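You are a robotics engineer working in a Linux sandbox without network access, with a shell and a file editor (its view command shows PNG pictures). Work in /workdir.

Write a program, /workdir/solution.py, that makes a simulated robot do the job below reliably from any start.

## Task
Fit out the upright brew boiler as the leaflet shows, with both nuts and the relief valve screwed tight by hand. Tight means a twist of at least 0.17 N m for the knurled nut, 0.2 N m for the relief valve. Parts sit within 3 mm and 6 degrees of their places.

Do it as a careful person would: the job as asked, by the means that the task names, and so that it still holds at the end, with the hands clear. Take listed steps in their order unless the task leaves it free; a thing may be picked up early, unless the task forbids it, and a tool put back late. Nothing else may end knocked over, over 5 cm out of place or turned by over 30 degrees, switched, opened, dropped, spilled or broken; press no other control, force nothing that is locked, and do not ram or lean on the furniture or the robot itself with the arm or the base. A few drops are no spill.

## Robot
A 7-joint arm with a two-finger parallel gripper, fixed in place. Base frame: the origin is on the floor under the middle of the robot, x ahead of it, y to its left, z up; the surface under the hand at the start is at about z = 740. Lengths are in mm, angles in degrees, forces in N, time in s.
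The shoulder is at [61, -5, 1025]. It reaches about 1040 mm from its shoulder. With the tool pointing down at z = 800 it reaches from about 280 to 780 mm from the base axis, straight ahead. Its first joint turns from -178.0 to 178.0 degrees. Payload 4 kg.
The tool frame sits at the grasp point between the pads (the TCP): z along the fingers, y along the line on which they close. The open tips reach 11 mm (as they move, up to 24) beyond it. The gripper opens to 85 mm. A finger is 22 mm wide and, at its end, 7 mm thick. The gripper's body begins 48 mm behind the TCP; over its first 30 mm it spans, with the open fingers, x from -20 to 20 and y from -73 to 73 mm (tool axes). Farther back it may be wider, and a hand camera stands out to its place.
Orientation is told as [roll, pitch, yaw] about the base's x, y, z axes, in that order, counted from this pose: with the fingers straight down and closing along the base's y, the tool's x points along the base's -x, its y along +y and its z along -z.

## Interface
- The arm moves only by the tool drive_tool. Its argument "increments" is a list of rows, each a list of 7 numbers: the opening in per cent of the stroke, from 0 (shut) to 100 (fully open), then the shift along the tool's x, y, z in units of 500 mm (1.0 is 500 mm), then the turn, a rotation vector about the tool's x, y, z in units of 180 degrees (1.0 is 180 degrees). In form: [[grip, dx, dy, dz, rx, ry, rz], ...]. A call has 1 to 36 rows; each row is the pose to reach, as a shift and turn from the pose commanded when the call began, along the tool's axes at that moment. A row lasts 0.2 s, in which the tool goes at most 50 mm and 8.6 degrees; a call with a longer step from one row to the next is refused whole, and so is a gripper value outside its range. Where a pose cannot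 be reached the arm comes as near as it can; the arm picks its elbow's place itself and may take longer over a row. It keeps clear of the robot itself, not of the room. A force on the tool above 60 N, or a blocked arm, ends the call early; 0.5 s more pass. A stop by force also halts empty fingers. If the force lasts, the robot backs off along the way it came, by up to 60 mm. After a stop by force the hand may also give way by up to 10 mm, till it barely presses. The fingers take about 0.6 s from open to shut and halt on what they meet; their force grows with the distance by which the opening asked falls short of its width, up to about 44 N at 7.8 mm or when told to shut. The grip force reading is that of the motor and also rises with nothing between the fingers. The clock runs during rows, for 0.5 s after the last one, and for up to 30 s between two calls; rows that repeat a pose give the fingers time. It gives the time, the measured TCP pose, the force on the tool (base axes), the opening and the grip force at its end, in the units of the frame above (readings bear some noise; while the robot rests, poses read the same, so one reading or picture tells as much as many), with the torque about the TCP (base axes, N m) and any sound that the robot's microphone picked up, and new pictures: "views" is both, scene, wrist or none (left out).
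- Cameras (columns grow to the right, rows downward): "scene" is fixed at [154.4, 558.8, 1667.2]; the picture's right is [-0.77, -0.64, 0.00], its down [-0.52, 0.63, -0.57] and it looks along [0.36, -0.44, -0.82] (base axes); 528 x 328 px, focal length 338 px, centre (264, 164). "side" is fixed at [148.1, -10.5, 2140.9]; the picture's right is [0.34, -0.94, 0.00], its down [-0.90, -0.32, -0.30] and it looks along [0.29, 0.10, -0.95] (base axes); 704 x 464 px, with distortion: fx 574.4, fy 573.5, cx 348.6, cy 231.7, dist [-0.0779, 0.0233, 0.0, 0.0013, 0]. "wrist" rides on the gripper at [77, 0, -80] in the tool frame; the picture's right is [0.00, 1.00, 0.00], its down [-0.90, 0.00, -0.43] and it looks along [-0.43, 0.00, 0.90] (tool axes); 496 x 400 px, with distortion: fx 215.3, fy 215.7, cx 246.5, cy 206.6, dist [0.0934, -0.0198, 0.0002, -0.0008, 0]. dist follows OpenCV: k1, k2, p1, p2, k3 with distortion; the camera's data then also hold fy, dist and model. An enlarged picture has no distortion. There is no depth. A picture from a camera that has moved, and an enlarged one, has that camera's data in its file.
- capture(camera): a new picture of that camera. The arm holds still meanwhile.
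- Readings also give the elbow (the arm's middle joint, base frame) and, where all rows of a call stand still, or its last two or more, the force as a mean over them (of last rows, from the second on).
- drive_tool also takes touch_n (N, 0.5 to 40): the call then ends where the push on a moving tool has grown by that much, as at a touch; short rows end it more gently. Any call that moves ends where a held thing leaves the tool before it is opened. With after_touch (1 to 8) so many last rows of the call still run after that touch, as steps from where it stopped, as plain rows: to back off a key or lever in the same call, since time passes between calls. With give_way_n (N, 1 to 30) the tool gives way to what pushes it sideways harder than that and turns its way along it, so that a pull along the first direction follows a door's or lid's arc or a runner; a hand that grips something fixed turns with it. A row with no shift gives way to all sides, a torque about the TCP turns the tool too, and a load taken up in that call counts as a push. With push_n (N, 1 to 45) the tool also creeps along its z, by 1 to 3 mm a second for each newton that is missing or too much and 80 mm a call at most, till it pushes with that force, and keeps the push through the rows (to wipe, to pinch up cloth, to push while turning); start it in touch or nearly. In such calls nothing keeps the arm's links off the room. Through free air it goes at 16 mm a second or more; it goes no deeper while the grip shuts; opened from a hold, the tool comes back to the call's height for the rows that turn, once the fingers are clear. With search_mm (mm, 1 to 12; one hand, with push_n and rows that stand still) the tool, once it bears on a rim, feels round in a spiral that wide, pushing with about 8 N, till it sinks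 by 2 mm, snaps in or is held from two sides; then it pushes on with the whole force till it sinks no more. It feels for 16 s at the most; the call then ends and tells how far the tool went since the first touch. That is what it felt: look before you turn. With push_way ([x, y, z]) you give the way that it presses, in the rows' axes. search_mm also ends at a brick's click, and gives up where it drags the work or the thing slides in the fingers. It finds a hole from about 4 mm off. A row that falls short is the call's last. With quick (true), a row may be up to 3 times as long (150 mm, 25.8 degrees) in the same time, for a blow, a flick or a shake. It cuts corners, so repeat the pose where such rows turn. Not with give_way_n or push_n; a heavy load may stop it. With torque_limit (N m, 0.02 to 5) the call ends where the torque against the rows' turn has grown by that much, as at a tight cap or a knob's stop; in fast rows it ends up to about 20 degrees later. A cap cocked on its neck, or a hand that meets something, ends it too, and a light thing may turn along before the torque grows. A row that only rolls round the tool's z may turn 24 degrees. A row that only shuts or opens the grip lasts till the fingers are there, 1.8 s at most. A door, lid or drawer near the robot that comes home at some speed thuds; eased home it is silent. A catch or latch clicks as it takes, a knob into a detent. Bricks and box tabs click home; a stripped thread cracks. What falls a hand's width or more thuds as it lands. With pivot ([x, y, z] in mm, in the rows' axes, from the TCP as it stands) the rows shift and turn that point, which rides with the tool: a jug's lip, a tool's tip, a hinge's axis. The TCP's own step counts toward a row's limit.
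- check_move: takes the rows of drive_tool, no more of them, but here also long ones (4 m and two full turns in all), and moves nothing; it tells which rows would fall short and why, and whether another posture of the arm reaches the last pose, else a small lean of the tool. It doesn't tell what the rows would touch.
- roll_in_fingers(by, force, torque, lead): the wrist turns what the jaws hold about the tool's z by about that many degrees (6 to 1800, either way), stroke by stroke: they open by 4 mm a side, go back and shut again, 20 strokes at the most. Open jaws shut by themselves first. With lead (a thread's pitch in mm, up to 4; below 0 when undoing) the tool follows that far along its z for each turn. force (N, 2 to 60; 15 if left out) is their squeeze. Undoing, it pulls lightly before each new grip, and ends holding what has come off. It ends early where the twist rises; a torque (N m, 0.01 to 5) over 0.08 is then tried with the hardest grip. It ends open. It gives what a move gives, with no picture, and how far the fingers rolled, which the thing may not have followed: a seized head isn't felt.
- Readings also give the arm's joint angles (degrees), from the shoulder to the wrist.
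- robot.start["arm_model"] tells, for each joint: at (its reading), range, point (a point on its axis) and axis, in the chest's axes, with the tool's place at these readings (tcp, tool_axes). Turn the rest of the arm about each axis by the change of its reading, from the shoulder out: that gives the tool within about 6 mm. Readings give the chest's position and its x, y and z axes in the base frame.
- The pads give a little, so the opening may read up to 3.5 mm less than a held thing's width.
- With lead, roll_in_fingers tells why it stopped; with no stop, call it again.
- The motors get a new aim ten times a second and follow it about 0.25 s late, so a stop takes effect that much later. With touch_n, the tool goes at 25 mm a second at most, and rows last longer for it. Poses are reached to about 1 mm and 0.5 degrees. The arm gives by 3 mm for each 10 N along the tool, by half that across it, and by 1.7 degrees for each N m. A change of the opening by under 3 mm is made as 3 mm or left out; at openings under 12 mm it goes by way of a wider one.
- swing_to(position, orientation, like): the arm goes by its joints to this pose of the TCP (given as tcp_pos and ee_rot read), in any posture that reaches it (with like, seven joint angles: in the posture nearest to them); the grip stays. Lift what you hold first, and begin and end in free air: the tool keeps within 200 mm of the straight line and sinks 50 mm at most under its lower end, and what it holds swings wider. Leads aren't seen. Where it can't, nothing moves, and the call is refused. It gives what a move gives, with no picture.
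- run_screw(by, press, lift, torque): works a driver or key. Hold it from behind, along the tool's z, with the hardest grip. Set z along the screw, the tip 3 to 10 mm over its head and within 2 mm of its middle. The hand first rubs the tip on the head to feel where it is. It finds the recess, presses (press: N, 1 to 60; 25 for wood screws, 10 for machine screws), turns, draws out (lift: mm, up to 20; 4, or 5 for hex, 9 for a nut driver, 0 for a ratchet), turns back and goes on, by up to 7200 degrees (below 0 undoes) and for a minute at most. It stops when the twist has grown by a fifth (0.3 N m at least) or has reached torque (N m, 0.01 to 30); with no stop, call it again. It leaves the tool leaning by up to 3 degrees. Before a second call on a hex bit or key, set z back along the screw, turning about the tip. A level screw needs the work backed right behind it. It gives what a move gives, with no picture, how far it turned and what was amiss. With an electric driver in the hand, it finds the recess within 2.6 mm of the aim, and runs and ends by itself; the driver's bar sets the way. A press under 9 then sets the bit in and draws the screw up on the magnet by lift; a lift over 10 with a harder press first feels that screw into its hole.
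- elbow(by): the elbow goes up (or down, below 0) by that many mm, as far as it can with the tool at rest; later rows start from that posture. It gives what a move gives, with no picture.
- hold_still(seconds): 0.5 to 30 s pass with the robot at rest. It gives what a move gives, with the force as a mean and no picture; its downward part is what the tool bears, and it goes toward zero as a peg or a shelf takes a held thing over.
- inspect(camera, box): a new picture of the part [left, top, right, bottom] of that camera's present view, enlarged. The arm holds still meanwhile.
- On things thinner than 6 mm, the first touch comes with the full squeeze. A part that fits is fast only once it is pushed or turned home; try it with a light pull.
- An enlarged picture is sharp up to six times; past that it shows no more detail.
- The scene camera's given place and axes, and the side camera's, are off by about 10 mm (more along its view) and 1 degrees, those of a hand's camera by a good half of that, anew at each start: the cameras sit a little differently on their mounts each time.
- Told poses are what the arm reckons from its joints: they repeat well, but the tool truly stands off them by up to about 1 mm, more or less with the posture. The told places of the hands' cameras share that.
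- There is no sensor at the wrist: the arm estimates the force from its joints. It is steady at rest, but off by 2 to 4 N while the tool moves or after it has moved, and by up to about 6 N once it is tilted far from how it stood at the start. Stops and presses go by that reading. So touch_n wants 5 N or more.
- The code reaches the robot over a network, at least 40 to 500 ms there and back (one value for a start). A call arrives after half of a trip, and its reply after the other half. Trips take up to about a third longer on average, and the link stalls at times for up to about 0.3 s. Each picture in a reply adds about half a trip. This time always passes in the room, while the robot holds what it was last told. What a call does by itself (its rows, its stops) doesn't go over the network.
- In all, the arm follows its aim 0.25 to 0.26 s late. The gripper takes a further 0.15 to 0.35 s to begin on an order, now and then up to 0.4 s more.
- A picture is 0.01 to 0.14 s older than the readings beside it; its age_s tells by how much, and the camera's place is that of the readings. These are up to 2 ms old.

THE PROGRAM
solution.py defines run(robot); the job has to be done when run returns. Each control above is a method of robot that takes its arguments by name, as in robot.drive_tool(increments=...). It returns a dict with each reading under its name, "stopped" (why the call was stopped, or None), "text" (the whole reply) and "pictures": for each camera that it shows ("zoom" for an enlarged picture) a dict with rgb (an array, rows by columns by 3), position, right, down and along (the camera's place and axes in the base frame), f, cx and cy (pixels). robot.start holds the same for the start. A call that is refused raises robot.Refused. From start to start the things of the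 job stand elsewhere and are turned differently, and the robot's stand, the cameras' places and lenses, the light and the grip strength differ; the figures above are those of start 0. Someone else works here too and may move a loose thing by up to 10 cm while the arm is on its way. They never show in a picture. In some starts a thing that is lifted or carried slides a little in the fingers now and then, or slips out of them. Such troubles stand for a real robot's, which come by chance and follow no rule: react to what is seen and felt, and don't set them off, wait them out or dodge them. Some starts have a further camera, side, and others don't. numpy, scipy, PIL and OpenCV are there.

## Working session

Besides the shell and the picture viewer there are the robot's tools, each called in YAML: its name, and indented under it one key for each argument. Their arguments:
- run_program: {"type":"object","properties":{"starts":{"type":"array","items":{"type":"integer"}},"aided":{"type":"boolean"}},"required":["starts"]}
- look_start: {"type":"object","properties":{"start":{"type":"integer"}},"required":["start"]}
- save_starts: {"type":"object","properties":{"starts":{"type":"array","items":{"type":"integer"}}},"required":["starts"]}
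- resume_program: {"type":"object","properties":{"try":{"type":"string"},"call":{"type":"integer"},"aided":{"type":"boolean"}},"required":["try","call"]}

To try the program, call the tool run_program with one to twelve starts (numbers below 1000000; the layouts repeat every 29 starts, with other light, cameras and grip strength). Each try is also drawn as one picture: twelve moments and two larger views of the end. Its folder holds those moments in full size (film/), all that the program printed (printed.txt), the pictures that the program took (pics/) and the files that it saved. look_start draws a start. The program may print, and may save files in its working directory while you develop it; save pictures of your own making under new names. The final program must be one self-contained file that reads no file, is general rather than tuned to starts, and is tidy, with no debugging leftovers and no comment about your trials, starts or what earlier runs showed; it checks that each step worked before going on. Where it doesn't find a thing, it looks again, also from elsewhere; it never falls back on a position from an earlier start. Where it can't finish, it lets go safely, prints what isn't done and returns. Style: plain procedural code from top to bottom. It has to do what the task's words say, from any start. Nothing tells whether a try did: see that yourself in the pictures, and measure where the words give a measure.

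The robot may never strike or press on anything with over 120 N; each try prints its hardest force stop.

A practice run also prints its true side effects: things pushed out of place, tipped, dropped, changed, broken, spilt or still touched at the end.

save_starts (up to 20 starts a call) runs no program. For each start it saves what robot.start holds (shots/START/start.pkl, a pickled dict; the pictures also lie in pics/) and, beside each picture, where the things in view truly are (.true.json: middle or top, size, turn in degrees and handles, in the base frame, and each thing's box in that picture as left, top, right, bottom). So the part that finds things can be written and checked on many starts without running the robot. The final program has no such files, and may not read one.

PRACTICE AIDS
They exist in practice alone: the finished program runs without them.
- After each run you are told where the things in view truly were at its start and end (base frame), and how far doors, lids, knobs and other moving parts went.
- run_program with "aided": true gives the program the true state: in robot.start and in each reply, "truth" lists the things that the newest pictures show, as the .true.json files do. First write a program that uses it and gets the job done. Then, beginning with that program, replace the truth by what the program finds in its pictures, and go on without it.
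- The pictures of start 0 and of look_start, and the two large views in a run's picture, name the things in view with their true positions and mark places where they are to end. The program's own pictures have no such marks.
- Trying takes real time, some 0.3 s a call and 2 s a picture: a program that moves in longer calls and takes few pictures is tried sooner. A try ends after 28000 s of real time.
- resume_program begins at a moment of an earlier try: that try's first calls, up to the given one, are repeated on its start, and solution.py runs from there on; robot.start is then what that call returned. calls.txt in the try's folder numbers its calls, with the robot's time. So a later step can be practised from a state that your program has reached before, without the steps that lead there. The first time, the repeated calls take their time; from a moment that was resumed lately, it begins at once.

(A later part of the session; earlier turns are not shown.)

```bash
cd /workdir; cat src/3_camera.py
```

```text
# ---------------------------------------------------------------- pictures

# Each colour's range of hue and least saturation, in the plane of log(R / G) and log(G / B).
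HUES = {"red": (-20, 18, 0.3), "copper": (18, 54, 0.13), "brass": (50, 132, 0.27), "green": (135, 162.5, 0.22),
        "bench": (162.5, 192, 0.16), "blue": (200, 275, 0.35)}
BACKDROP = ("bench", "steel")
METALS = {"brass", "copper"}
BRIGHT = 222
BENCH_TINT = np.array([-0.38, 0.07])


def told_eye(shot):
    """Where the camera is said to have been for a picture."""
    axes = Rotation.from_matrix(np.transpose([shot["right"], shot["down"], shot["along"]]))
    return frame(shot["position"], axes.as_rotvec(degrees=True))


def note_camera():
    """Note the hand camera's lens, and where it is said to sit on the hand."""
    state.reading = state.robot.drive_tool(increments=[[100, 0, 0, 0, 0, 0, 0]] * 4, views="wrist")
    state.lens = state.reading["pictures"]["wrist"]
    state.camera = state.told_camera = inv(tool()) @ told_eye(state.lens)


def snap(box):
    """An undistorted picture of a part of the hand camera's view, with the tool pose that it was taken at."""
    shot = state.robot.inspect(camera="wrist", box=[float(edge) for edge in box])["pictures"]["zoom"]
    pose, gap = told_eye(shot) @ inv(state.told_camera), state.reading["finger_gap"]
    rgb = np.asarray(shot["rgb"], np.float32)
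    smooth = np.log(cv2.GaussianBlur(rgb, (0, 0), 0.8) + 8)
    return SimpleNamespace(
        rgb=shot["rgb"], logs=cv2.GaussianBlur(np.log(rgb + 25), (0, 0), 0.8), tint=smooth[..., :2] - smooth[..., 1:],
        f=shot["f"], centre=np.array([shot["cx"], shot["cy"]]) - 0.5, size=np.array(rgb.shape[1::-1]), tool=pose,
        gap=gap, hand=[(fingers(gap), pose)] + ([(state.held[0], pose @ state.held[1])] if state.held else []))


def snap_at(point, radius):
    """A picture that just holds a ball around a point."""
    lens = state.lens
    size = np.array(lens["rgb"].shape[1::-1])
    local = place(inv(tool() @ state.camera), point)
    slope = local[:2] / max(local[2], 1)
    middle = (lens["cx"], lens["cy"]) + lens["f"] * slope * (1 + lens["dist"][0] * min(slope @ slope, 1))
    half = size * np.clip(lens["f"] * radius / max(local[2], 1) / size[1], 1 / 12, 1 / 2)
    middle = np.clip(middle, half, size - half)
    return snap(np.r_[middle - half, middle + half])


def eye_of(picture):
    return picture.tool @ state.camera


def pixels(picture, points):
    local = place(inv(eye_of(picture)), points)
    return local[..., :2] / np.maximum(local[..., 2:], 1) * picture.f + picture.centre


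def in_frame(picture, spots, border=4):
    return ((spots > border) & (spots < picture.size - 1 - border)).all(-1)


def outline_mask(picture, things, grow=1):
    """The pixels that the things cover."""
    mask = np.zeros(picture.size[::-1], np.uint8)
    for model, pose in things:
        for solid in model.bodies:
            corners = [np.r_[point, z] for point in solid.outline for z in (solid.low, solid.high)]
            spots = np.clip(pixels(picture, place(pose, corners)), -4000, 4000)
            cv2.fillConvexPoly(mask, cv2.convexHull(spots.round().astype(np.int32)), 1)
    return cv2.dilate(mask, np.ones((grow, grow), np.uint8)) > 0


def balance_colours(pictures):
    """Take the camera's colour cast from the green of the bench."""
    tints = np.concatenate([picture.tint[picture.rgb.max(2) < BRIGHT] for picture in pictures])
    tints = tints[(tints[:, 0] < -0.2) & (abs(tints[:, 1] - 0.15) < 0.17)]
    state.cast = np.median(tints, axis=0) - BENCH_TINT if len(tints) else np.zeros(2)


def rings(mask):
    """The patches of a mask that are shaped like a washer."""
    found = np.zeros(mask.shape, np.uint8)
    contours, links = cv2.findContours(mask.astype(np.uint8), cv2.RETR_CCOMP, cv2.CHAIN_APPROX_SIMPLE)
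    for k, hole in enumerate(contours):
        outer = contours[links[0, k, 3]]
        if links[0, k, 3] >= 0 and 0.15 < cv2.contourArea(hole) / cv2.contourArea(outer) < 0.55:
            cv2.fillPoly(found, [outer, hole], 1)
    return found > 0


def sort_colours(picture):
    """Give a picture a mask for each colour, and one of the pixels that the hand leaves free.

    Where the picture is too bright, copper looks yellow, brass pale and the bench bluish.
    Where the washer mirrors the dark room, it is only a dark ring.
    """
    red, yellow = np.moveaxis(picture.tint - state.cast, 2, 0)
    hue, saturation = (np.degrees(np.arctan2(yellow, red)) + 40) % 360 - 40, np.hypot(red, yellow)
    picture.free = ~outline_mask(picture, picture.hand)
    lit = picture.rgb.max(2) > 22
    picture.masks = {colour: lit & (hue > low) & (hue < high) & (saturation > least)
                     for colour, (low, high, least) in HUES.items()}
    bright = picture.rgb > BRIGHT
    picture.masks["copper"] |= bright[..., 0] & (hue > 18) & (hue < 82) & (saturation > 0.13)
    picture.masks["brass"] |= bright[..., 0] & bright[..., 1] & (hue > 50) & (hue < 125) & (saturation > 0.08)
    picture.masks["bench"] |= bright[..., 1] & (red < -0.16) & (hue > 180)
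    dark = picture.rgb[..., 1] < 0.6 * cv2.medianBlur(picture.rgb[..., 1].astype(np.uint8), 61)
    picture.masks["copper"] |= rings(picture.free & (dark | picture.masks["copper"]))
    picture.masks["pale"] = (saturation < 0.14) & (picture.rgb[..., 1] > 60) | bright.all(2)
    picture.masks["steel"] = ~picture.masks["bench"] & ~picture.masks["brass"]
    return picture


def sample(picture, image, spots):
    """An image's values at spots of a picture, and at which of them the view is free."""
    columns, rows = np.moveaxis(np.clip(spots.round(), 0, picture.size - 1).astype(int), -1, 0)
    return image[rows, columns], in_frame(picture, spots, 1) & picture.free[rows, columns]


def look_up(picture, image, points):
    return sample(picture, image, pixels(picture, points))


def zoom_at(picture, point):
    """Pixels to a millimetre."""
    return picture.f / norm(point - eye_of(picture)[:3, 3])


# ---------------------------------------------------------------- rough poses from colours

def cropped(picture, point, radius):
    """The part of a picture that holds a ball around a point."""
    spot, half = pixels(picture, point), 1.5 * radius * zoom_at(picture, point)
    low, high = (np.clip(spot + side * half, 0, picture.size).astype(int) for side in (-1, 1))
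    window = np.s_[low[1]:high[1], low[0]:high[0]]
    return SimpleNamespace(
        logs=picture.logs[window], free=picture.free[window], centre=picture.centre - low, size=high - low,
        masks={colour: mask[window] for colour, mask in picture.masks.items()},
        f=picture.f, tool=picture.tool, hand=picture.hand)


def views_of(model, point, pictures, things=()):
    """The pictures that show a point, made ready to look for a model there.

    What stands in front is masked. Blurred layers tell how well each pixel suits each of the model's colours
    (it may hide parts of itself) and, last, any of them.
    """
    views = [cropped(picture, point, 1.6 * model.radius + 20) for picture in pictures
             if in_frame(picture, pixels(picture, point), 0)]
    for view in views:
        zoom = zoom_at(view, point)
        own = np.any([view.masks[colour] for colour in model.palette if colour not in BACKDROP], axis=0)
        own = cv2.morphologyEx(own.astype(np.uint8), cv2.MORPH_CLOSE, np.ones((2 * int(2 * zoom) + 1,) * 2, np.uint8))
        layers = np.dstack([np.maximum(view.masks[colour], 0.8 * own * (colour not in BACKDROP))
                            for colour in model.palette] + [own]).astype(np.float32)
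        view.layers = [cv2.GaussianBlur(layers, (0, 0), blur * zoom) for blur in (2, 0.8)]
        in_front = [(SimpleNamespace(bodies=[solid]), pose) for other, pose in things for solid in other.bodies
                    if pose[2, 3] + solid.high > point[2] + 10 and zoom_at(view, place(pose, solid.middle)) > zoom]
        view.free = view.free & ~outline_mask(view, in_front)
    return views


def cover(model, poses, views, sharp, strict=1.0):
    """For a stack of poses, how well a model fills patches of its colours in the views (0 to 1).

    "strict" is how much it counts against a pose that those colours go on around the model.
    """
    points, ways = place(poses, model.skin), circle(1, corners=16)
    inside, outside = np.zeros((2, len(poses)))
    skin_count, rim_count = 0.1 * len(model.skin), 1.0
    for view in views:
        spots = pixels(view, points)
        values, shown = sample(view, view.layers[sharp], spots)
        inside += (values[:, np.arange(len(model.skin)), model.colours] * shown).sum(1)
        skin_count += shown.sum(1)
        middles = spots.mean(1, keepdims=True)
        extents = ((spots - middles) @ ways.T).max(1) + 1.5 + 2.5 * zoom_at(view, points[0, 0])
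        values, shown = sample(view, view.layers[sharp], middles + extents[..., None] * ways)
        outside += ((1 - values[..., -1]) * shown).sum(1)
        rim_count += shown.sum(1)
    return inside / skin_count * (1 - strict + strict * outside / rim_count)


def best_cover(model, poses, views, spread):
    """The pose that suits the colours best: one of those given, bettered by ever smaller random steps."""
    random, score = np.random.default_rng(0), 0
    for scale in (1, 0.8, 0.6, 0.5, 0.4, 0.3, 0.2, 0.15, 0.1):
        scores = cover(model, poses, views, scale < 0.5)
        best, score = poses[np.argsort(-scores)[:6]], scores.max()
        parents = best[random.integers(len(best), size=120)]
        steps = random.normal(size=(120, 6)) * spread * scale * (random.random((120, 6)) < 0.6)
        children = parents.copy()
        children[:, :3, :3] = Rotation.from_rotvec(steps[:, 3:], degrees=True).as_matrix() @ parents[:, :3, :3]
        children[:, :3, 3] += steps[:, :3] + (parents - children)[:, :3, :3] @ model.middle
        poses = np.r_[best, children]
    return poses[0], score


def colour_spots(colour, pictures, things=()):
    """Places over the bench where several pictures agree on a patch of a colour, the surest first."""
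    filled, rays, heights = [], [], TABLE + np.arange(0, 180, 4)
    for picture in pictures:
        mask = cv2.morphologyEx(picture.masks[colour].astype(np.uint8), cv2.MORPH_OPEN, np.ones((2, 2), np.uint8))
        image = np.zeros(mask.shape, np.float32)
        for contour in cv2.findContours(mask, cv2.RETR_EXTERNAL, cv2.CHAIN_APPROX_SIMPLE)[0]:
            hull = cv2.convexHull(contour)
            moments, eye = cv2.moments(hull), eye_of(picture)
            if 30 < moments["m00"] * ((eye[2, 3] - TABLE) / picture.f) ** 2 < 12000:
                cv2.fillConvexPoly(image, hull, 1)
                slope = (np.array([moments["m10"], moments["m01"]]) / moments["m00"] - picture.centre) / picture.f
                way = eye[:3, :3] @ np.r_[slope, 1]
                rays.append(eye[:3, 3] + np.outer((heights - eye[2, 3]) / way[2], way))
        filled.append(cv2.GaussianBlur(image, (0, 0), 4))
    if not rays:
        return []
    rays, votes, count = np.array(rays), 0, 0.7
    for picture, image in zip(pictures, filled):
        values, shown = look_up(picture, image, rays)
        shown &= ~hidden(things, rays.reshape(-1, 3), eye_of(picture)[:3, 3]).reshape(shown.shape)
        votes, count = votes + values * shown, count + shown
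    scores, spots = votes / count, []
    for k in np.argsort(-scores.max(1)):
        point = rays[k, scores[k].argmax()]
        if scores[k].max() > 0.1 and on_bench(point, -15) and all(norm(point - other) > 12 for other in spots):
            spots.append(point)
    return spots


def on_bench(point, slack=0.0):
    return cv2.pointPolygonTest(state.bench, (float(point[0]), float(point[1])), True) > -slack


# ---------------------------------------------------------------- exact poses from edges

def edge_offsets(picture, spots, normals, reach):
    """How far along its normal the nearest clear edge lies from each spot, and how clear it is."""
    steps = np.arange(-2 * reach - 2, 2 * reach + 3) / 2
    profile = 0
    for aside in (-1.5, 0, 1.5):
        line = (spots + aside * normals[:, ::-1] * (-1, 1))[:, None] + steps[:, None] * normals[:, None]
        profile = profile + cv2.remap(picture.logs, line.astype(np.float32), None, cv2.INTER_LINEAR,
                                      borderMode=cv2.BORDER_REPLICATE) / 3
    slope = norm(profile[:, 2:] - profile[:, :-2], axis=2)
    before, here, after, steps = slope[:, :-2], slope[:, 1:-1], slope[:, 2:], steps[2:-2]
    peaks = (here >= after) & (here > before)
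    merit = peaks * here ** 2 / (here ** 2 + 0.08 ** 2) * np.exp(-1.4 * (steps / reach) ** 2)
    best = np.arange(len(spots)), merit.argmax(1)
    fraction = (before[best] - after[best]) / np.minimum(before[best] - 2 * here[best] + after[best], -1e-9) / 2
    return (steps[best[1]] + np.clip(fraction, -0.5, 0.5) / 2,
            (merit[best] > 0) * here[best] ** 2 / (here[best] ** 2 + 0.05 ** 2))


def edge_rows(model, pose, picture, things, reach):
    """For each edge point in view: its offset in pixels, its weight, and the offset's rates of change
    with the model's pose (as for nudge) and with the camera's mount."""
    eye = eye_of(picture)
    sight = place(inv(pose), eye[:3, 3]) - model.edges[:, :3]
    one, other = (sight * model.edges[:, 6:9]).sum(1) > 0, (sight * model.edges[:, 9:12]).sum(1) > 0
    edges = model.edges[(one != other) | (one & (model.edges[:, 12] > 0))]
    points = place(pose, edges[:, :3])
    shown = in_frame(picture, pixels(picture, points))
    shown[shown] = ~hidden([(model, pose), *things], points[shown], eye[:3, 3])
    if not shown.any():
        return np.zeros((0, 14))
    points, spots = points[shown], pixels(picture, points[shown])
    along = pixels(picture, points + 0.01 * edges[shown, 3:6] @ pose[:3, :3].T) - spots
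    normals = along[:, ::-1] * (1, -1) / (norm(along, axis=1)[:, None] + 1e-12)
    local = place(inv(eye), points)
    rate = np.c_[normals, -(normals * local[:, :2]).sum(1) / local[:, 2]] * picture.f / local[:, 2:]
    outer = rate @ eye[:3, :3].T
    return np.c_[np.transpose(edge_offsets(picture, spots, normals, reach)),
                 outer, np.radians(np.cross(points - place(pose, model.middle), outer)),
                 -rate, -np.radians(np.cross(local, rate))]


def fit(model, pose, pictures, spread, reach=10, things=(), mount=(0.001,) * 6, pad_pictures=()):
    """Lay a model's edges on those of the pictures; return its pose and the share of them that is found.

    "spread" is how far the pose may be off (shifts, turns), "mount" the same for the camera on the hand.
    """
    things = [(other, where) for other, where in things
              if norm(place(where, other.middle) - place(pose, model.middle)) < other.radius + model.radius + 120]
    stiffness, moved = 1 / np.r_[spread, mount] ** 2, np.zeros(12)
    for pixel_reach in [int(r) for r in np.geomspace(reach, 2, 7).round()] + [2, 2]:
        rows = [edge_rows(model, pose, picture, picture.hand + things, pixel_reach) for picture in pictures]
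        rows += [edge_rows(pads(picture.gap), picture.tool, picture, [], pixel_reach) * np.r_[1, 3, [0] * 6, [1] * 6]
                 for picture in pad_pictures]
        rows = np.concatenate(rows + [np.zeros((0, 14))])
        offsets, clear, rates, step = rows[:, 0], rows[:, 1], rows[:, 2:], np.zeros(12)
        for _ in range(6):
            weighted = rates.T * clear / (1 + ((offsets - rates @ step) / (0.35 * pixel_reach)) ** 2) ** 2 / 4
            step = np.linalg.solve(weighted @ rates + np.diag(stiffness), weighted @ offsets - stiffness * moved)
        pose, moved = nudge(pose, step[:6], model.middle), moved + step
        state.camera = state.camera @ frame(*step[6:].reshape(2, 3) * (mount[0] > 0.01))
    return pose, (np.minimum(clear, 1) * (abs(offsets - rates @ step) < 1.2)).sum() / max(len(rows), 20)
```

```bash
cd /workdir; cat src/4_survey.py; cat dev/hook_log.py; cat dev/sl.sh
```

```text
# ---------------------------------------------------------------- finding things

CELL = 4.0
GROUND = np.stack(np.meshgrid(np.arange(200, 1100, CELL), np.arange(-640, 760, CELL), [TABLE + 4]), -1)[:, :, 0]
ON_BENCH = (10, 10, 0.3, 0.1, 0.1, 10)
SLIDING = np.array([6, 6, 0, 0, 0, 8])
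LOOSE = (3, 3, 3, 10, 10, 10)
MOUNT_ERROR = (6, 6, 6, 0.6, 0.6, 0.6)
MOUNT_KNOWN = (0.001,) * 6
SUPPORTS = np.array([0, 8, 16, 120])
SWEEPS = ((490, 600, 0), (640, 430, 70), (400, 680, -60))


def ground_map(pictures, colour):
    """For each cell of the bench, the share of pictures that show a colour there; and how many show it at all."""
    looks = [look_up(picture, picture.masks[colour], GROUND) for picture in pictures]
    count = np.sum([shown for _, shown in looks], axis=0)
    return np.sum([values & shown for values, shown in looks], axis=0) / np.maximum(count, 1), count


def map_bench(pictures):
    """Note where the bench's top lies bare, and how far it goes."""
    share, count = ground_map(pictures, "bench")
    state.bare = cv2.morphologyEx((share > 0.1).astype(np.uint8), cv2.MORPH_OPEN, np.ones((4, 4), np.uint8)) > 0
    state.covered = (count > 0) & ~state.bare
    if not state.bare.any():
        raise Trouble("the bench is not in view")
    state.bench = cv2.convexHull(GROUND[state.bare][:, :2].astype(np.float32))


def best_footprint(inside, size, yaws):
    """Where a rectangle best lies on a map, with bare bench around it: its pose and score."""
    offsets = np.arange(-60, 61) * CELL
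    cells, best = np.stack(np.meshgrid(offsets, offsets, [0]), -1)[:, :, 0], (None, -1)
    for yaw in yaws:
        outside = (abs(place(spin(-yaw), cells)[..., :2]) - np.array(size) / 2).max(-1)
        inner, outer = (outside < 0) & (outside > -24), (outside > 0) & (outside < 16)
        scores = (cv2.filter2D(inside.astype(np.float32), -1, inner / inner.sum(), borderType=cv2.BORDER_CONSTANT)
                  + cv2.filter2D(state.bare.astype(np.float32), -1, outer / outer.sum() / 2 - inner / inner.sum(),
                                 borderType=cv2.BORDER_CONSTANT))
        if scores.max() > best[1]:
            best = frame((*GROUND.reshape(-1, 3)[scores.argmax(), :2], TABLE), (0, 0, yaw)), scores.max()
    return best


def within(pose, size):
    """The cells of the bench in a rectangle."""
    return (abs(place(inv(pose), GROUND)[..., :2]) < np.array(size) / 2).all(-1)


def fitted_on(pose):
    """The fitted parts, with the boiler at a pose."""
    return {name: (PARTS[name], pose @ where) for name, where in state.fitted.items()}


def note_boiler(pose):
    state.things.update(fitted_on(pose), boiler=(BOILER, pose))


def track_boiler(pictures, reach):
    """Bring the boiler's pose up to date if it stands about where it did."""
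    spread = (3, 3, 0.001, 0.001, 0.001, 3)
    pose, support = fit(BOILER, state.things["boiler"][1], pictures, spread, reach, surroundings("boiler"))
    if support > 0.55:
        note_boiler(pose)
    return support > 0.55


def find_boiler(pictures):
    """Note the boiler's pose, found by its brass nipple, its outline and its edges.

    As long as the camera's place on the hand is uncertain, several places are tried.
    """
    rough, trials, found, told = [], [], [], state.camera
    for spot in [spot for spot in colour_spots("brass", pictures) if spot[2] > TABLE + 100][:14]:
        under = frame((*spot[:2], TABLE))
        poses = np.array([under @ spin(yaw) @ frame((-NIPPLE_X, 0, 0)) for yaw in range(0, 360, 10)])
        views = views_of(BOILER, spot, pictures)
        rough.append((*best_cover(BOILER, poses, views, SLIDING), views))
    shifts, mount = ((0,), MOUNT_KNOWN) if state.calibrated else ((-12, -6, 0, 6, 12), MOUNT_ERROR)
    for (pose, _, views), x, y in product(sorted(rough, key=lambda entry: -entry[1])[:3], shifts, shifts):
        state.camera = told @ frame((x, y, 0))
        trials.append((*best_cover(BOILER, pose[None], views, SLIDING), state.camera))
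    for (pose, _, camera), turn in product(sorted(trials, key=lambda entry: -entry[1])[:4], (0, -12, 12)):
        state.camera, pose = camera, pose @ spin(turn)
        for reach in (16, 8):
            pose, support = fit(BOILER, pose, pictures, ON_BENCH, reach, fitted_on(pose).values(), mount)
        found.append((support, pose, state.camera))
    support, pose, camera = max(found, key=lambda entry: entry[0], default=(0, None, None))
    state.camera = camera if support > 0.55 else told
    if support <= 0.55:
        raise Trouble("the boiler was not found")
    note_boiler(pose)


def find_fixtures(pictures):
    """Note the two kitting boards, the leaflet and the parts bin, as far as they are in view."""
    pale = (ground_map(pictures, "pale")[0] > 0.3) & ~state.bare & ~within(state.things["boiler"][1], (190, 160))
    for name in ("board 1", "board 2"):
        rough, score = best_footprint(pale, (170, 190), range(0, 180, 4))
        if score > 0.95:
            flat, _ = fit(BOARD, rough, pictures, ON_BENCH, 10, surroundings())
            trials = [(fit(extras, flat @ spin(turn), pictures, (0.01,) * 6, 2, surroundings())[1], model, turn)
                      for model, extras in BOARD_KINDS for turn in (0, 180)]
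            _, model, turn = max(trials, key=lambda trial: trial[0])
            state.things[name] = model, flat @ spin(turn)
            pale &= ~within(flat, (200, 220))
    beyond = GROUND[..., 0] > state.things["boiler"][1][0, 3] + 100
    rough, score = best_footprint(pale & beyond, (420, 193), range(-110, -69, 2))
    if score > 0.15:
        state.things["leaflet"] = LEAFLET, rough @ frame((0, -96, 0)) @ LEAFLET_SLOPE
    blue = (ground_map(pictures, "blue")[0] > 0.1) & ~state.bare
    count, labels = cv2.connectedComponents(blue.astype(np.uint8))
    for label in range(1, count):
        cells = GROUND[labels == label][:, :2].astype(np.float32)
        if len(cells) > 90 and on_bench(np.percentile(cells, 50, axis=0), 40):
            outline = cv2.boxPoints(cv2.minAreaRect(cells)).astype(float)
            state.things[f"bin {label}"] = shape([prism(outline, 0, 65)], 50), up(TABLE)


def resting_poses(model, spot, tilt):
    """The ways in which a part may rest at a tilt with its telling colour at a spot."""
    poses = []
    for yaw, roll in product(range(0, 360, 15 if tilt else 360), range(0, model.period or 1, 20 if tilt else 10)):
        pose = spin(yaw) @ lean(tilt) @ spin(roll)
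        anchor, lowest = place(pose, model.anchor), place(pose, model.corners)[:, 2].min()
        levels = [z for z in TABLE + SUPPORTS - lowest if abs(z + anchor[2] - spot[2]) < 20]
        poses += [frame((*(spot - anchor)[:2], z)) @ pose for z in levels + [max(spot[2] - anchor[2], TABLE - lowest)]]
    return np.array(poses)


def footing(model, pose, things):
    """1 for a part that rests on something; less if it would float or be sunk in the bench."""
    points = place(pose, model.corners)
    lowest = points[:, 2].min() - TABLE
    return np.exp(-(max(distance(things, points, 0, lowest) - 3, -lowest - 3, 0) / 6) ** 2)


def raised_out(model, pose, things):
    """A resting part's pose, raised by the little that it seems sunk into the bench or a board."""
    points = place(pose, model.corners)
    slabs = [(BOARD, where) for other, where in things if any(other is kind for kind, _ in BOARD_KINDS)]
    return up(np.clip(-distance(slabs, points, 0, points[:, 2].min() - TABLE), 0, 3)) @ pose


def levelled(model, pose, things):
    """A resting part's pose, rid of a slight tilt that it cannot have. A flat part may lean on an edge, though."""
    tilt, anchor = tilt_of(pose), np.array(model.anchor)
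    level = frame(place(pose, anchor), (0, 0, yaw_of(pose))) @ frame(-anchor)
    if tilt < 10 and model.reversible:
        drop = min(level[2, 3] - TABLE - SUPPORTS, key=abs)
        level = up(-drop * (abs(drop) < 3)) @ level
        under = place(level, [(0, 0, -3)])
        if tilt < 2.5 or distance(things, under, 0, under[0, 2] - TABLE) < 0:
            return level
    elif tilt < 10:
        pose = level
    elif model is PROBE and abs(tilt - model.tilts[2]) < 5:
        pose = nudge(pose, np.r_[0, 0, 0, np.cross((0, 0, model.tilts[2] - tilt), pose[:3, 2])], anchor)
    return raised_out(model, pose, things)


def refine(model, poses, views, things, spread):
    """A part's pose by its colours and then its edges, and how sure that is (0 to 1)."""
    rough, _ = best_cover(model, poses, views, np.array(spread) / (1, 1, 1, 3, 3, 2))
    reach = round(2 + 2 * max(zoom_at(view, rough[:3, 3]) for view in views))
    pose, support = max((fit(model, rough @ spin(turn), views, spread, reach, things)
                         for turn in ((0, 20, -20) if model.period == 60 else (0,))), key=lambda entry: entry[1])
    return pose, cover(model, pose[None], views, True)[0] * (0.3 + 0.7 * support)


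def locate(model, spots, pictures, things, guess=None):
    """The likeliest pose of a part at one of the spots, or near a guess, and how sure it is."""
    trials, found = [], []
    for spot in spots:
        views = views_of(model, spot, pictures, things)
        groups = [resting_poses(model, spot, tilt) for tilt in model.tilts] + ([] if guess is None else [guess[None]])
        trials += [(cover(model, poses, views, False).max(), poses, views) for poses in groups if len(views) > 1]
    for _, poses, views in sorted(trials, key=lambda trial: -trial[0])[:7]:
        pose, sure = refine(model, poses, views, things, LOOSE)
        if model.reversible and tilt_of(pose) > 90:
            pose = flipped(model, pose)
        found.append((pose, sure * footing(model, pose, things) * (1 if tilt_of(pose) < 8 else 0.92)))
    if not found:
        return None, 0
    pose, sure = max(found, key=lambda entry: entry[1])
    return levelled(model, pose, things), sure


def find_part(model, pictures, least):
    """The likeliest pose of a part among what the known things leave unexplained, if it is sure enough."""
    others = [thing for name, thing in state.things.items() if name.startswith(("leaflet", "bin"))]
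    spots = [spot for spot in colour_spots(model.colour, pictures, surroundings())
             if distance(others, np.linspace((*spot[:2], TABLE), (*spot[:2], TABLE + 270), 28)) > 12]
    pose, sure = locate(model, spots[:12], pictures, surroundings())
    return pose if sure > least else None


def explain(pictures, things, sought=()):
    """Strike the known things' colours from the pictures, so that a sought thing is not mixed up with them."""
    for picture in pictures:
        spared = outline_mask(picture, sought)
        for model, pose in things:
            coloured = SimpleNamespace(bodies=[solid for solid in model.bodies if solid.colour])
            mask, colours = outline_mask(picture, [(coloured, pose)], 5) & ~spared, set(model.palette) - set(BACKDROP)
            for colour in colours | METALS if colours & METALS else colours:
                picture.masks[colour] = picture.masks[colour] & ~mask


def find_parts(pictures, names, least=0.3):
    """Note where the named parts are; the large ones first, since the small ones have their colours."""
    explain(pictures, surroundings())
    for name in sorted(names, key=lambda name: -PARTS[name].radius):
        pose = find_part(PARTS[name], pictures, least)
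        if pose is not None:
            state.things[name] = PARTS[name], pose
            explain(pictures, [state.things[name]])


def sweep(near, far, shift):
    """Pictures of the whole bench from two rows of places, so that each spot shows from several sides."""
    stops = [(near, y + shift, -75) for y in range(-220, 461, 170)]
    stops += [(far, y - shift, -255) for y in range(400, -281, -170)]
    pictures = []
    for x, y, yaw in stops:
        travel(within_reach(frame((x, y, 1070), (0, 0, yaw + heading((x, y)) / 3)) @ DOWN))
        pictures.append(snap((68, 2, 428, 292)))
    if state.cast is None:
        balance_colours(pictures)
    return [sort_colours(picture) for picture in pictures]


def calibrate(pictures):
    """Find how the camera sits on the hand, from the boiler seen all round and from the pads."""
    pose = state.things["boiler"][1]
    top, close = place(pose, (0, 0, FLANGE_TOP)), []
    for yaw, slant in ((90, 0), (155, 22), (220, 0), (290, 22)):
        turned = spin(heading(top)) @ lean(-slant) @ spin(yaw) @ DOWN
        travel(within_reach(frame(top - place(turned @ state.camera, (0, 0, 230))) @ turned))
        close.append(snap_at(top, 80))
    grip(55)
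    own = snap_at(place(tool(), (11, 0, 0)), 45)
    own.hand = []
    pose, _ = fit(BOILER, pose, pictures + close, ON_BENCH, 12, mount=MOUNT_ERROR)
    seen, _ = max((fit(pads(own.gap), own.tool @ up(z), [own], (3, 3, 3, 0.01, 0.01, 0.01)) for z in (0, -3, 3, -6, 6)),
                  key=lambda entry: entry[1])
    state.camera = inv(seen) @ eye_of(own)
    pose, support = fit(BOILER, pose, pictures + close, ON_BENCH, 12, mount=MOUNT_ERROR, pad_pictures=[own])
    if support < 0.6:
        raise Trouble("the boiler was not seen clearly")
    state.calibrated = True
    note_boiler(pose)


def survey(wanted, first=0):
    """Look over the bench until the wanted part is found: if need be from other places, and for fainter signs."""
    for k, least in enumerate((0.3, 0.25, 0.16), first):
        if not state.held:
            grip(STROKE)
        pictures = sweep(*SWEEPS[k % len(SWEEPS)])
        try:
            map_bench(pictures)
            if not state.calibrated:
                find_boiler(pictures)
                calibrate(pictures)
                map_bench([sort_colours(picture) for picture in pictures])
            elif not track_boiler(pictures, 5):
                find_boiler(pictures)
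        except Trouble as trouble:
            print(f"Looking again: {trouble}.")
            continue
        state.things = {name: state.things[name] for name in ("boiler", *state.fitted)}
        find_fixtures(pictures)
        loose = [name for name in PARTS if name not in state.fitted and not (state.held and name == state.load)]
        find_parts(pictures, loose, least)
        if state.held or wanted in state.things:
            return
    raise Trouble(f"the {wanted} was not found")


def two_pictures(point, radius, turned):
    """Close pictures of a point from two places, with the hand turned like the given pose if it can be."""
    things, goals = surroundings(), []
    outward = spin(heading(point)) @ lean(-18) @ spin(-heading(point))
    stances = [turned, outward @ turned] + [outward @ spin(heading(point) + yaw) @ DOWN for yaw in (120, 240)]
    for stance, back, (x, y) in product(stances, (85, 130), ((0, 0), (90, 0), (20, 100), (20, -100), (-80, 0))):
        goal = stance.copy()
        goal[:3, 3] = point - stance[:3, :3] @ (x, y, back + radius)
        goal = within_reach(goal)
        eye = place(goal, state.camera[:3, 3])
        sight, (ahead, aside, away) = (eye - point) / norm(eye - point), place(inv(goal), point)
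        if (len(goals) < 2 and ahead > -100 and abs(aside) < 130 and away > 60 and np.isfinite(strain(goal))
                and all(sight @ other < 0.95 for _, other in goals)
                and min(clearance(goal, state.opening, things), load_clearance(goal, things)) > 20
                and not hidden(things, point[None] + sight * radius, eye)[0]):
            goals.append((goal, sight))
    if len(goals) < 2:
        raise Trouble("there is no clear view")
    pictures = []
    for goal, _ in goals[::-1]:
        travel(goal)
        pictures.append(sort_colours(snap_at(point, radius + 20)))
    return pictures




# ======== dev hook
import pickle, traceback, time as _time
np.set_printoptions(precision=1, suppress=True, linewidth=200)
CAMERA = frame((77, 0, -80)) @ lean(-25.46) @ spin(90)
GUARD = 1700; LOG = open('log.txt', 'w'); PICS = []; EVENTS = []; DEPTH = [0]; TRUTH = {}; CALLS = [0]
def log(*a):
    LOG.write('%6.1f #%d ' % (state.reading['t'] if hasattr(state, 'reading') else 0, CALLS[0]) + '  ' * DEPTH[0] + ' '.join(str(x) for x in a) + '\n'); LOG.flush()
def _sh(pose, model=None):
    if pose is None: return 'None'
    return '%s yaw %.1f tilt %.1f' % (place(pose, model.middle if model else (0, 0, 0)), yaw_of(pose), tilt_of(pose))
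def _nm(model):
    return next((n for n, m in [*PARTS.items(), ('boiler', BOILER)] if m is model), '?')
def _truth(name):
    return [(t['centre'], t.get('yaw'), t.get('tilt')) for t in TRUTH.get('last', []) if name.split()[-1] in t['name']]
class _Robot:
    def __init__(s, r): s.r = r; s.start = r.start; s.Refused = r.Refused
    def __getattr__(s, k):
        f = getattr(s.r, k)
        def call(**kw):
            r = f(**kw); CALLS[0] += 1
            if r.get('t', 0) > GUARD or CALLS[0] > 2000: raise KeyboardInterrupt('time guard')
            if r.get('truth'): TRUTH['last'] = r['truth']
            if k == 'drive_tool':
                lim = {a: b for a, b in kw.items() if a != 'increments'}
                log('. drive n=%d g=%.1f' % (len(kw['increments']), kw['increments'][-1][0] * .85), lim or '', '->', r['tcp_pos'], r['ee_rot'], 'gap', r['finger_gap'], 'F', r['force'], 'T', r['wrist_torque'], 'q', np.round(r['joint angles']).astype(int), r['stopped'] or '', [l for l in r['text'].split('\n') if 'ound' in l or 'reach' in l] or '')
            elif k != 'inspect': log('. ' + k, kw, r.get('tcp_pos'), r.get('ee_rot'), r.get('joint angles'), 'F', r.get('force'), r.get('stopped'), r.get('fingers rolled', ''), r.get('strokes', ''), [l for l in r['text'].split('\n') if 'ound' in l] or '')
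            if k == 'roll_in_fingers':
                t = s.r.capture(camera='wrist').get('truth') or []
                log('  grip', r.get('gripper_force'), 'truth', [(x['name'][-6:], x['centre'], x['yaw']) for x in t if 'nut' in x['name'] or 'valve' in x['name'] or 'boiler' in x['name']])
            elif k == 'inspect' and not PICS: log('inspect keys', list(r))
            return r
        return call
def _wrap(fname, before=None, after=None):
    f = globals()[fname]
    def g(*a, **k):
        if before is not None: log('>', fname, before(*a, **k))
        DEPTH[0] += 1; t0 = _time.process_time()
        try: r = f(*a, **k)
        finally: DEPTH[0] -= 1
        if after: log('<', fname, after(r, *a, **k), 'cpu %.1f' % (_time.process_time() - t0))
        return r
    globals()[fname] = g
_snap = snap
def snap(box):
    p = _snap(box)
    p.id = len(PICS)
    PICS.append(dict(jpg=cv2.imencode('.jpg', p.rgb.astype(np.uint8), [1, 97])[1], f=p.f, centre=p.centre, size=p.size, tool=p.tool.copy(), gap=p.gap, id=p.id,
                     held=state.held and (_nm(state.held[0]), state.held[1]), truth=TRUTH.get('last'), camera=state.camera, cast=state.cast,
                     things={n: (next((i for i, k in enumerate(BOARD_KINDS) if k[0] is m), None) if n.startswith('board') else m.bodies[0].outline if n.startswith('bin') else None, w) for n, (m, w) in state.things.items()}))
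    log('snap', p.id)
    return p
_first = lambda *a, **k: a[0] if a and isinstance(a[0], str) else ''
for _n in 'install take put_in tighten check recover park pick'.split():
    if _n in globals(): _wrap(_n, _first)
_wrap('survey', _first, lambda r, *a: '\n' + ''.join('        %s %s\n' % (n, _sh(w, m)) for n, (m, w) in state.things.items()) + ' cam %s %s' % ((inv(CAMERA) @ state.camera)[:3, 3], turn_of(inv(CAMERA) @ state.camera).round(2).tolist()))
_wrap('locate', None, lambda r, m, *a: '%s %s sure %.2f truth %s' % (_nm(m), _sh(r[0], m), r[1], _truth(_nm(m))))
_wrap('track_boiler', None, lambda r, *a: '%s %s truth %s' % (r, _sh(state.things['boiler'][1]), _truth('boiler')))
_wrap('plan_grasp', None, lambda r, n: '%s parking %s slant %.0f goal %s spare %d flat %d' % (n, r.parking and 'tilt %.0f' % tilt_of(r.parking[0]), tilt_of(r.goal @ DOWN), r.goal[:3, 3], r.spare, r.flat) if r else 'NONE')
_fit = fit
def fit(model, pose, pictures, spread, *a, **k):
    r = _fit(model, pose, pictures, spread, *a, **k)
    if len(pictures) <= 2 and traceback.extract_stack()[-2].name not in ('<genexpr>', 'refine', 'look_at_held'):
        d = inv(pose) @ r[0]; log('fit', _nm(model), _sh(r[0], model), 'moved', d[:3, 3], turn_of(d), 'support %.2f' % r[1])
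    return r
_wrap('refine', None, None)
_lah = look_at_held
def look_at_held(*a):
    g = state.held[1]; ok = _lah(*a); d = state.held[1] @ inv(g); m = state.held[0]
    log('held moved', ok, place(state.held[1], m.anchor) - place(g, m.anchor), turn_of(d), 'world', _sh(tool() @ state.held[1], m), 'truth', _truth(_nm(m)))
    return ok
_print = print
def print(*a):
    log('PRINT', *a); _print('%.0f' % state.reading['t'], *a)
_run = run
def run(robot):
    try: _run(_Robot(robot))
    except BaseException: log(traceback.format_exc()); _print(traceback.format_exc()[-900:])
    finally:
        log('END cpu %.0f' % _time.process_time())
        pickle.dump(dict(pics=PICS, bare=getattr(state, 'bare', None), bench=getattr(state, 'bench', None)), open('data.pkl', 'wb'))
#!/bin/bash
# sl.sh run from to part-word
sed -n "/$2/,/$3/p" runs/$1/log.txt | grep -E "PRINT|DROPPED|SHOVE|plan_grasp|held moved|locate.*$4|fit.*$4|touch_n|> p(ick|ark)|> check|n=1 g=${5:-0.0}" | sed -E 's/ cpu.*//; s/\. drive //; s/stopped in //; s/the force on the tool changed.*/TOUCH/; s/the held thing left.*/LEFT/; s/ T \[[^]]*\]//; s/ q \[[^]]*\]//; s/ +/ /g; s/\{.touch_n.: ([0-9]+)\}/t\1/; s/\.0([],])/\1/g; s/Trouble with the //; s/^ ?[0-9.]+ //' | cut -c1-170
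```

```bash
cd /workdir; dev/sl.sh 032_start63 "install copper" "END" washer 21.0 | head -120
```

```text
#247 < plan_grasp copper washer parking None slant 0 goal [635.5 290.7 777.8] spare 12 flat 0
#251 < locate copper washer [635.6 290.9 757.1] yaw -104.6 tilt 0.0 sure 0.79 truth [([636, 293, 757], -93, 0)]
#251 < plan_grasp copper washer parking None slant 0 goal [635.8 291. 777.8] spare 12 flat 0
#251 > pick copper washer
#255 n=5 g=36.0 t8 -> [635.3, 291, 777.4] [0.1, 0.2, 90.5] gap 36.4 F [-3.3, -2.5, 0] 
#256 n=1 g=21.0 -> [635.8, 290.8, 777.4] [0.1, 0.1, 90.5] gap 20.4 F [-2.3, -0.3, 1.8] row 1: LEFT
#256 PRINT copper washer: row 1: LEFT
#279 < locate copper washer [644.3 290.5 756.1] yaw -4.1 tilt 40.9 sure 0.63 truth [([644, 293, 756], -96, 39)]
#279 < plan_grasp NONE
#283 < locate copper washer [644. 290.7 755.8] yaw -18.6 tilt 40.2 sure 0.59 truth [([644, 293, 756], -96, 39)]
#283 < plan_grasp NONE
#289 n=5 g=0.0 t8 -> [639.2, 263.9, 780.6] [-0.3, 0, -100] gap 0.0 F [-2.3, -2, 1.8] 
#290 n=15 g=0.0 t12 -> [647.5, 312.9, 780.7] [-0.3, -0.1, -100] gap 0.0 F [0, -2.6, 0.9] 
#312 < locate copper washer [645.5 291.3 755.5] yaw -9.2 tilt 40.2 sure 0.73 truth [([646, 294, 755], -101, 33)]
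#312 < plan_grasp NONE
#316 < locate copper washer [645.8 291.4 755.1] yaw 0.3 tilt 33.9 sure 0.60 truth [([646, 294, 755], -101, 33)]
#316 < plan_grasp NONE
#324 n=5 g=0.0 t8 -> [632.2, 315.4, 781.6] [-0.1, -0.2, -60] gap 0.0 F [-1.6, -3, 0] 
#325 n=15 g=0.0 t12 -> [657.3, 272.2, 781.7] [0, -0.1, -60.1] gap 0.0 F [-2.7, -0.2, 0.8] 
#347 < locate copper washer [650. 288.5 753.6] yaw 12.8 tilt 30.9 sure 0.74 truth [([650, 290, 754], -103, 24)]
#347 < plan_grasp copper washer parking None slant 16 goal [646.3 280.5 777.9] spare 7 flat 1
#351 < locate copper washer [649.8 288.7 753.7] yaw 1.0 tilt 26.2 sure 0.57 truth [([650, 290, 754], -103, 24)]
#351 < plan_grasp copper washer parking None slant 16 goal [646.5 279.9 777.8] spare 7 flat 1
#351 > pick copper washer
#356 n=13 g=31.0 t8 -> [645.6, 280, 775.2] [-14.9, -6.5, -149.8] gap 30.8 F [-1.2, -4.3, 6.9] 
#357 n=1 g=21.0 -> [646.5, 279.9, 775.1] [-14.7, -6.7, -150.2] gap 24.0 F [-0.3, -5.9, 6.7] 
#358 PRINT copper washer: the part left the fingers.
#381 < locate copper washer [647. 290.4 754.7] yaw -2.1 tilt 34.3 sure 0.75 truth [([647, 293, 754], -103, 28)]
#381 < plan_grasp NONE
#387 < locate copper washer [647. 290.6 754.4] yaw -5.0 tilt 29.3 sure 0.62 truth [([647, 293, 754], -103, 28)]
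#387 < plan_grasp NONE
#391 n=5 g=0.0 t8 -> [625.2, 272.6, 780.6] [-0.2, 0.1, -140.2] gap 0.0 F [-0.3, -3.4, 1.4] 
#392 n=15 g=0.0 t12 -> [664.4, 304.5, 781.9] [-0.2, 0.2, -140.2] gap 0.0 F [-1.7, -2.7, -0.2] 
#416 < locate copper washer [650.5 290.6 753.2] yaw -10.7 tilt 26.3 sure 0.73 truth [([650, 293, 754], -105, 23)]
#416 < plan_grasp NONE
#420 < locate copper washer [650.2 290.5 753. ] yaw -5.5 tilt 22.4 sure 0.63 truth [([650, 293, 754], -105, 23)]
#420 < plan_grasp copper washer parking None slant 11 goal [661. 290.2 776.5] spare 7 flat 1
#420 > pick copper washer
#425 n=13 g=31.0 t8 -> [660.2, 289.9, 774] [-10.8, 0.3, -157.5] gap 31.2 F [-1.8, -1, 1.9] row 13: TOUCH
#427 n=1 g=21.0 -> [661.9, 289.5, 776.4] [-11.2, 0.5, -157.6] gap 21.6 F [-3.2, -1.7, 1.6] row 1: LEFT
#427 PRINT copper washer: row 1: LEFT
#450 < locate copper washer [650. 292.7 753.6] yaw 1.0 tilt 30.2 sure 0.72 truth [([650, 295, 754], -105, 23)]
#450 < plan_grasp NONE
#454 < locate copper washer [649.9 293.3 753.2] yaw 5.0 tilt 24.0 sure 0.68 truth [([650, 295, 754], -105, 23)]
#454 < plan_grasp copper washer parking None slant 15 goal [661.2 293.4 776.4] spare 7 flat 1
#454 > pick copper washer
#458 n=13 g=31.0 t8 -> [661, 293.9, 774.2] [-14.7, 0.9, -147.7] gap 30.8 F [-3.3, -4, 6.3] 
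#459 n=1 g=21.0 -> [662.3, 295.3, 773.9] [-15, 1.3, -147.4] gap 20.8 F [0.5, -3, 0.2] row 1: LEFT
#459 PRINT copper washer: row 1: LEFT
#482 < locate copper washer [653.6 297.1 749.1] yaw -10.2 tilt 0.0 sure 0.82 truth [([654, 300, 749], -75, 0)]
#482 < plan_grasp copper washer parking None slant 15 goal [657. 296.7 774.7] spare 7 flat 1
#487 < locate copper washer [653.8 297.4 749.1] yaw -176.5 tilt 0.0 sure 0.73 truth [([654, 300, 749], -75, 0)]
#487 < plan_grasp copper washer parking None slant 15 goal [657.3 296.6 774.7] spare 7 flat 1
#487 > pick copper washer
#491 n=13 g=31.0 t8 -> [658.8, 297.6, 771.7] [0, -15, -11.2] gap 31.2 F [-2.3, -1.3, 1.8] row 13: TOUCH
#492 n=2 g=31.0 t8 -> [658.6, 297.1, 771.6] [0.1, -15.2, -11.2] gap 31.6 F [-2.4, 0, 6.8] 
#493 n=1 g=21.0 -> [659, 295.7, 772.1] [0.1, -15, -11.6] gap 23.6 F [-3.1, -2.2, 8.7] 
#494 PRINT copper washer: the part left the fingers.
#517 < locate copper washer [653.4 296.8 749.1] yaw -4.6 tilt 0.0 sure 0.78 truth [([654, 299, 749], -73, 0)]
#517 < plan_grasp copper washer parking None slant 20 goal [654.5 296.8 774.9] spare 7 flat 1
#522 < locate copper washer [653.5 296.8 749.1] yaw -7.0 tilt 0.0 sure 0.65 truth [([654, 299, 749], -73, 0)]
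#522 < plan_grasp copper washer parking None slant 20 goal [654.7 296.7 774.9] spare 7 flat 1
#522 > pick copper washer
#526 n=13 g=31.0 t8 -> [656.2, 296.7, 771.7] [0, -19.9, -7.2] gap 31.2 F [-5.5, -2.8, 5.4] 
#527 n=1 g=21.0 -> [657.8, 296.2, 772.3] [0.1, -20.2, -7.3] gap 23.6 F [-3.8, -2.3, 6.4] 
#528 PRINT copper washer: the part left the fingers.
#551 < locate copper washer [654.8 296.4 749.1] yaw 6.4 tilt 0.0 sure 0.67 truth [([654, 299, 749], -74, 0)]
#551 < plan_grasp copper washer parking None slant 15 goal [658.2 296. 774.7] spare 7 flat 1
#555 < locate copper washer [654.6 296.6 749.1] yaw 173.2 tilt 0.0 sure 0.73 truth [([654, 299, 749], -74, 0)]
#555 < plan_grasp copper washer parking None slant 15 goal [658.2 296. 774.7] spare 7 flat 1
#555 > pick copper washer
#559 n=13 g=31.0 t8 -> [658.9, 296.7, 771.5] [0, 15, 173.3] gap 31.6 F [-3.9, -2.6, 7.6] 
#560 n=1 g=21.0 -> [661.7, 297.3, 773.9] [0, 15.5, 173.3] gap 20.4 F [-1.8, -2.5, 2.2] row 1: LEFT
#560 PRINT copper washer: row 1: LEFT
#585 < locate copper washer [655.4 297.2 749.1] yaw 0.1 tilt 0.0 sure 0.71 truth [([655, 300, 749], -73, 0)]
#585 < plan_grasp copper washer parking None slant 15 goal [658.7 296.5 774.7] spare 7 flat 1
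#589 < locate copper washer [655.3 297.7 749.1] yaw -4.3 tilt 0.0 sure 0.71 truth [([655, 300, 749], -73, 0)]
#589 < plan_grasp copper washer parking None slant 15 goal [658.7 297.6 774.7] spare 7 flat 1
#589 > pick copper washer
#593 n=13 g=31.0 t8 -> [660.3, 298.3, 771.5] [-0.1, 15.1, 175.8] gap 30.8 F [-3.7, -3.6, 5.1] 
#594 n=1 g=21.0 -> [661.7, 298.7, 772.1] [-0.2, 15.3, 175.8] gap 23.2 F [-1.1, -2.8, 4.8] 
#595 PRINT copper washer: the part left the fingers.
#597 PRINT Not done: copper washer, relief valve.
```

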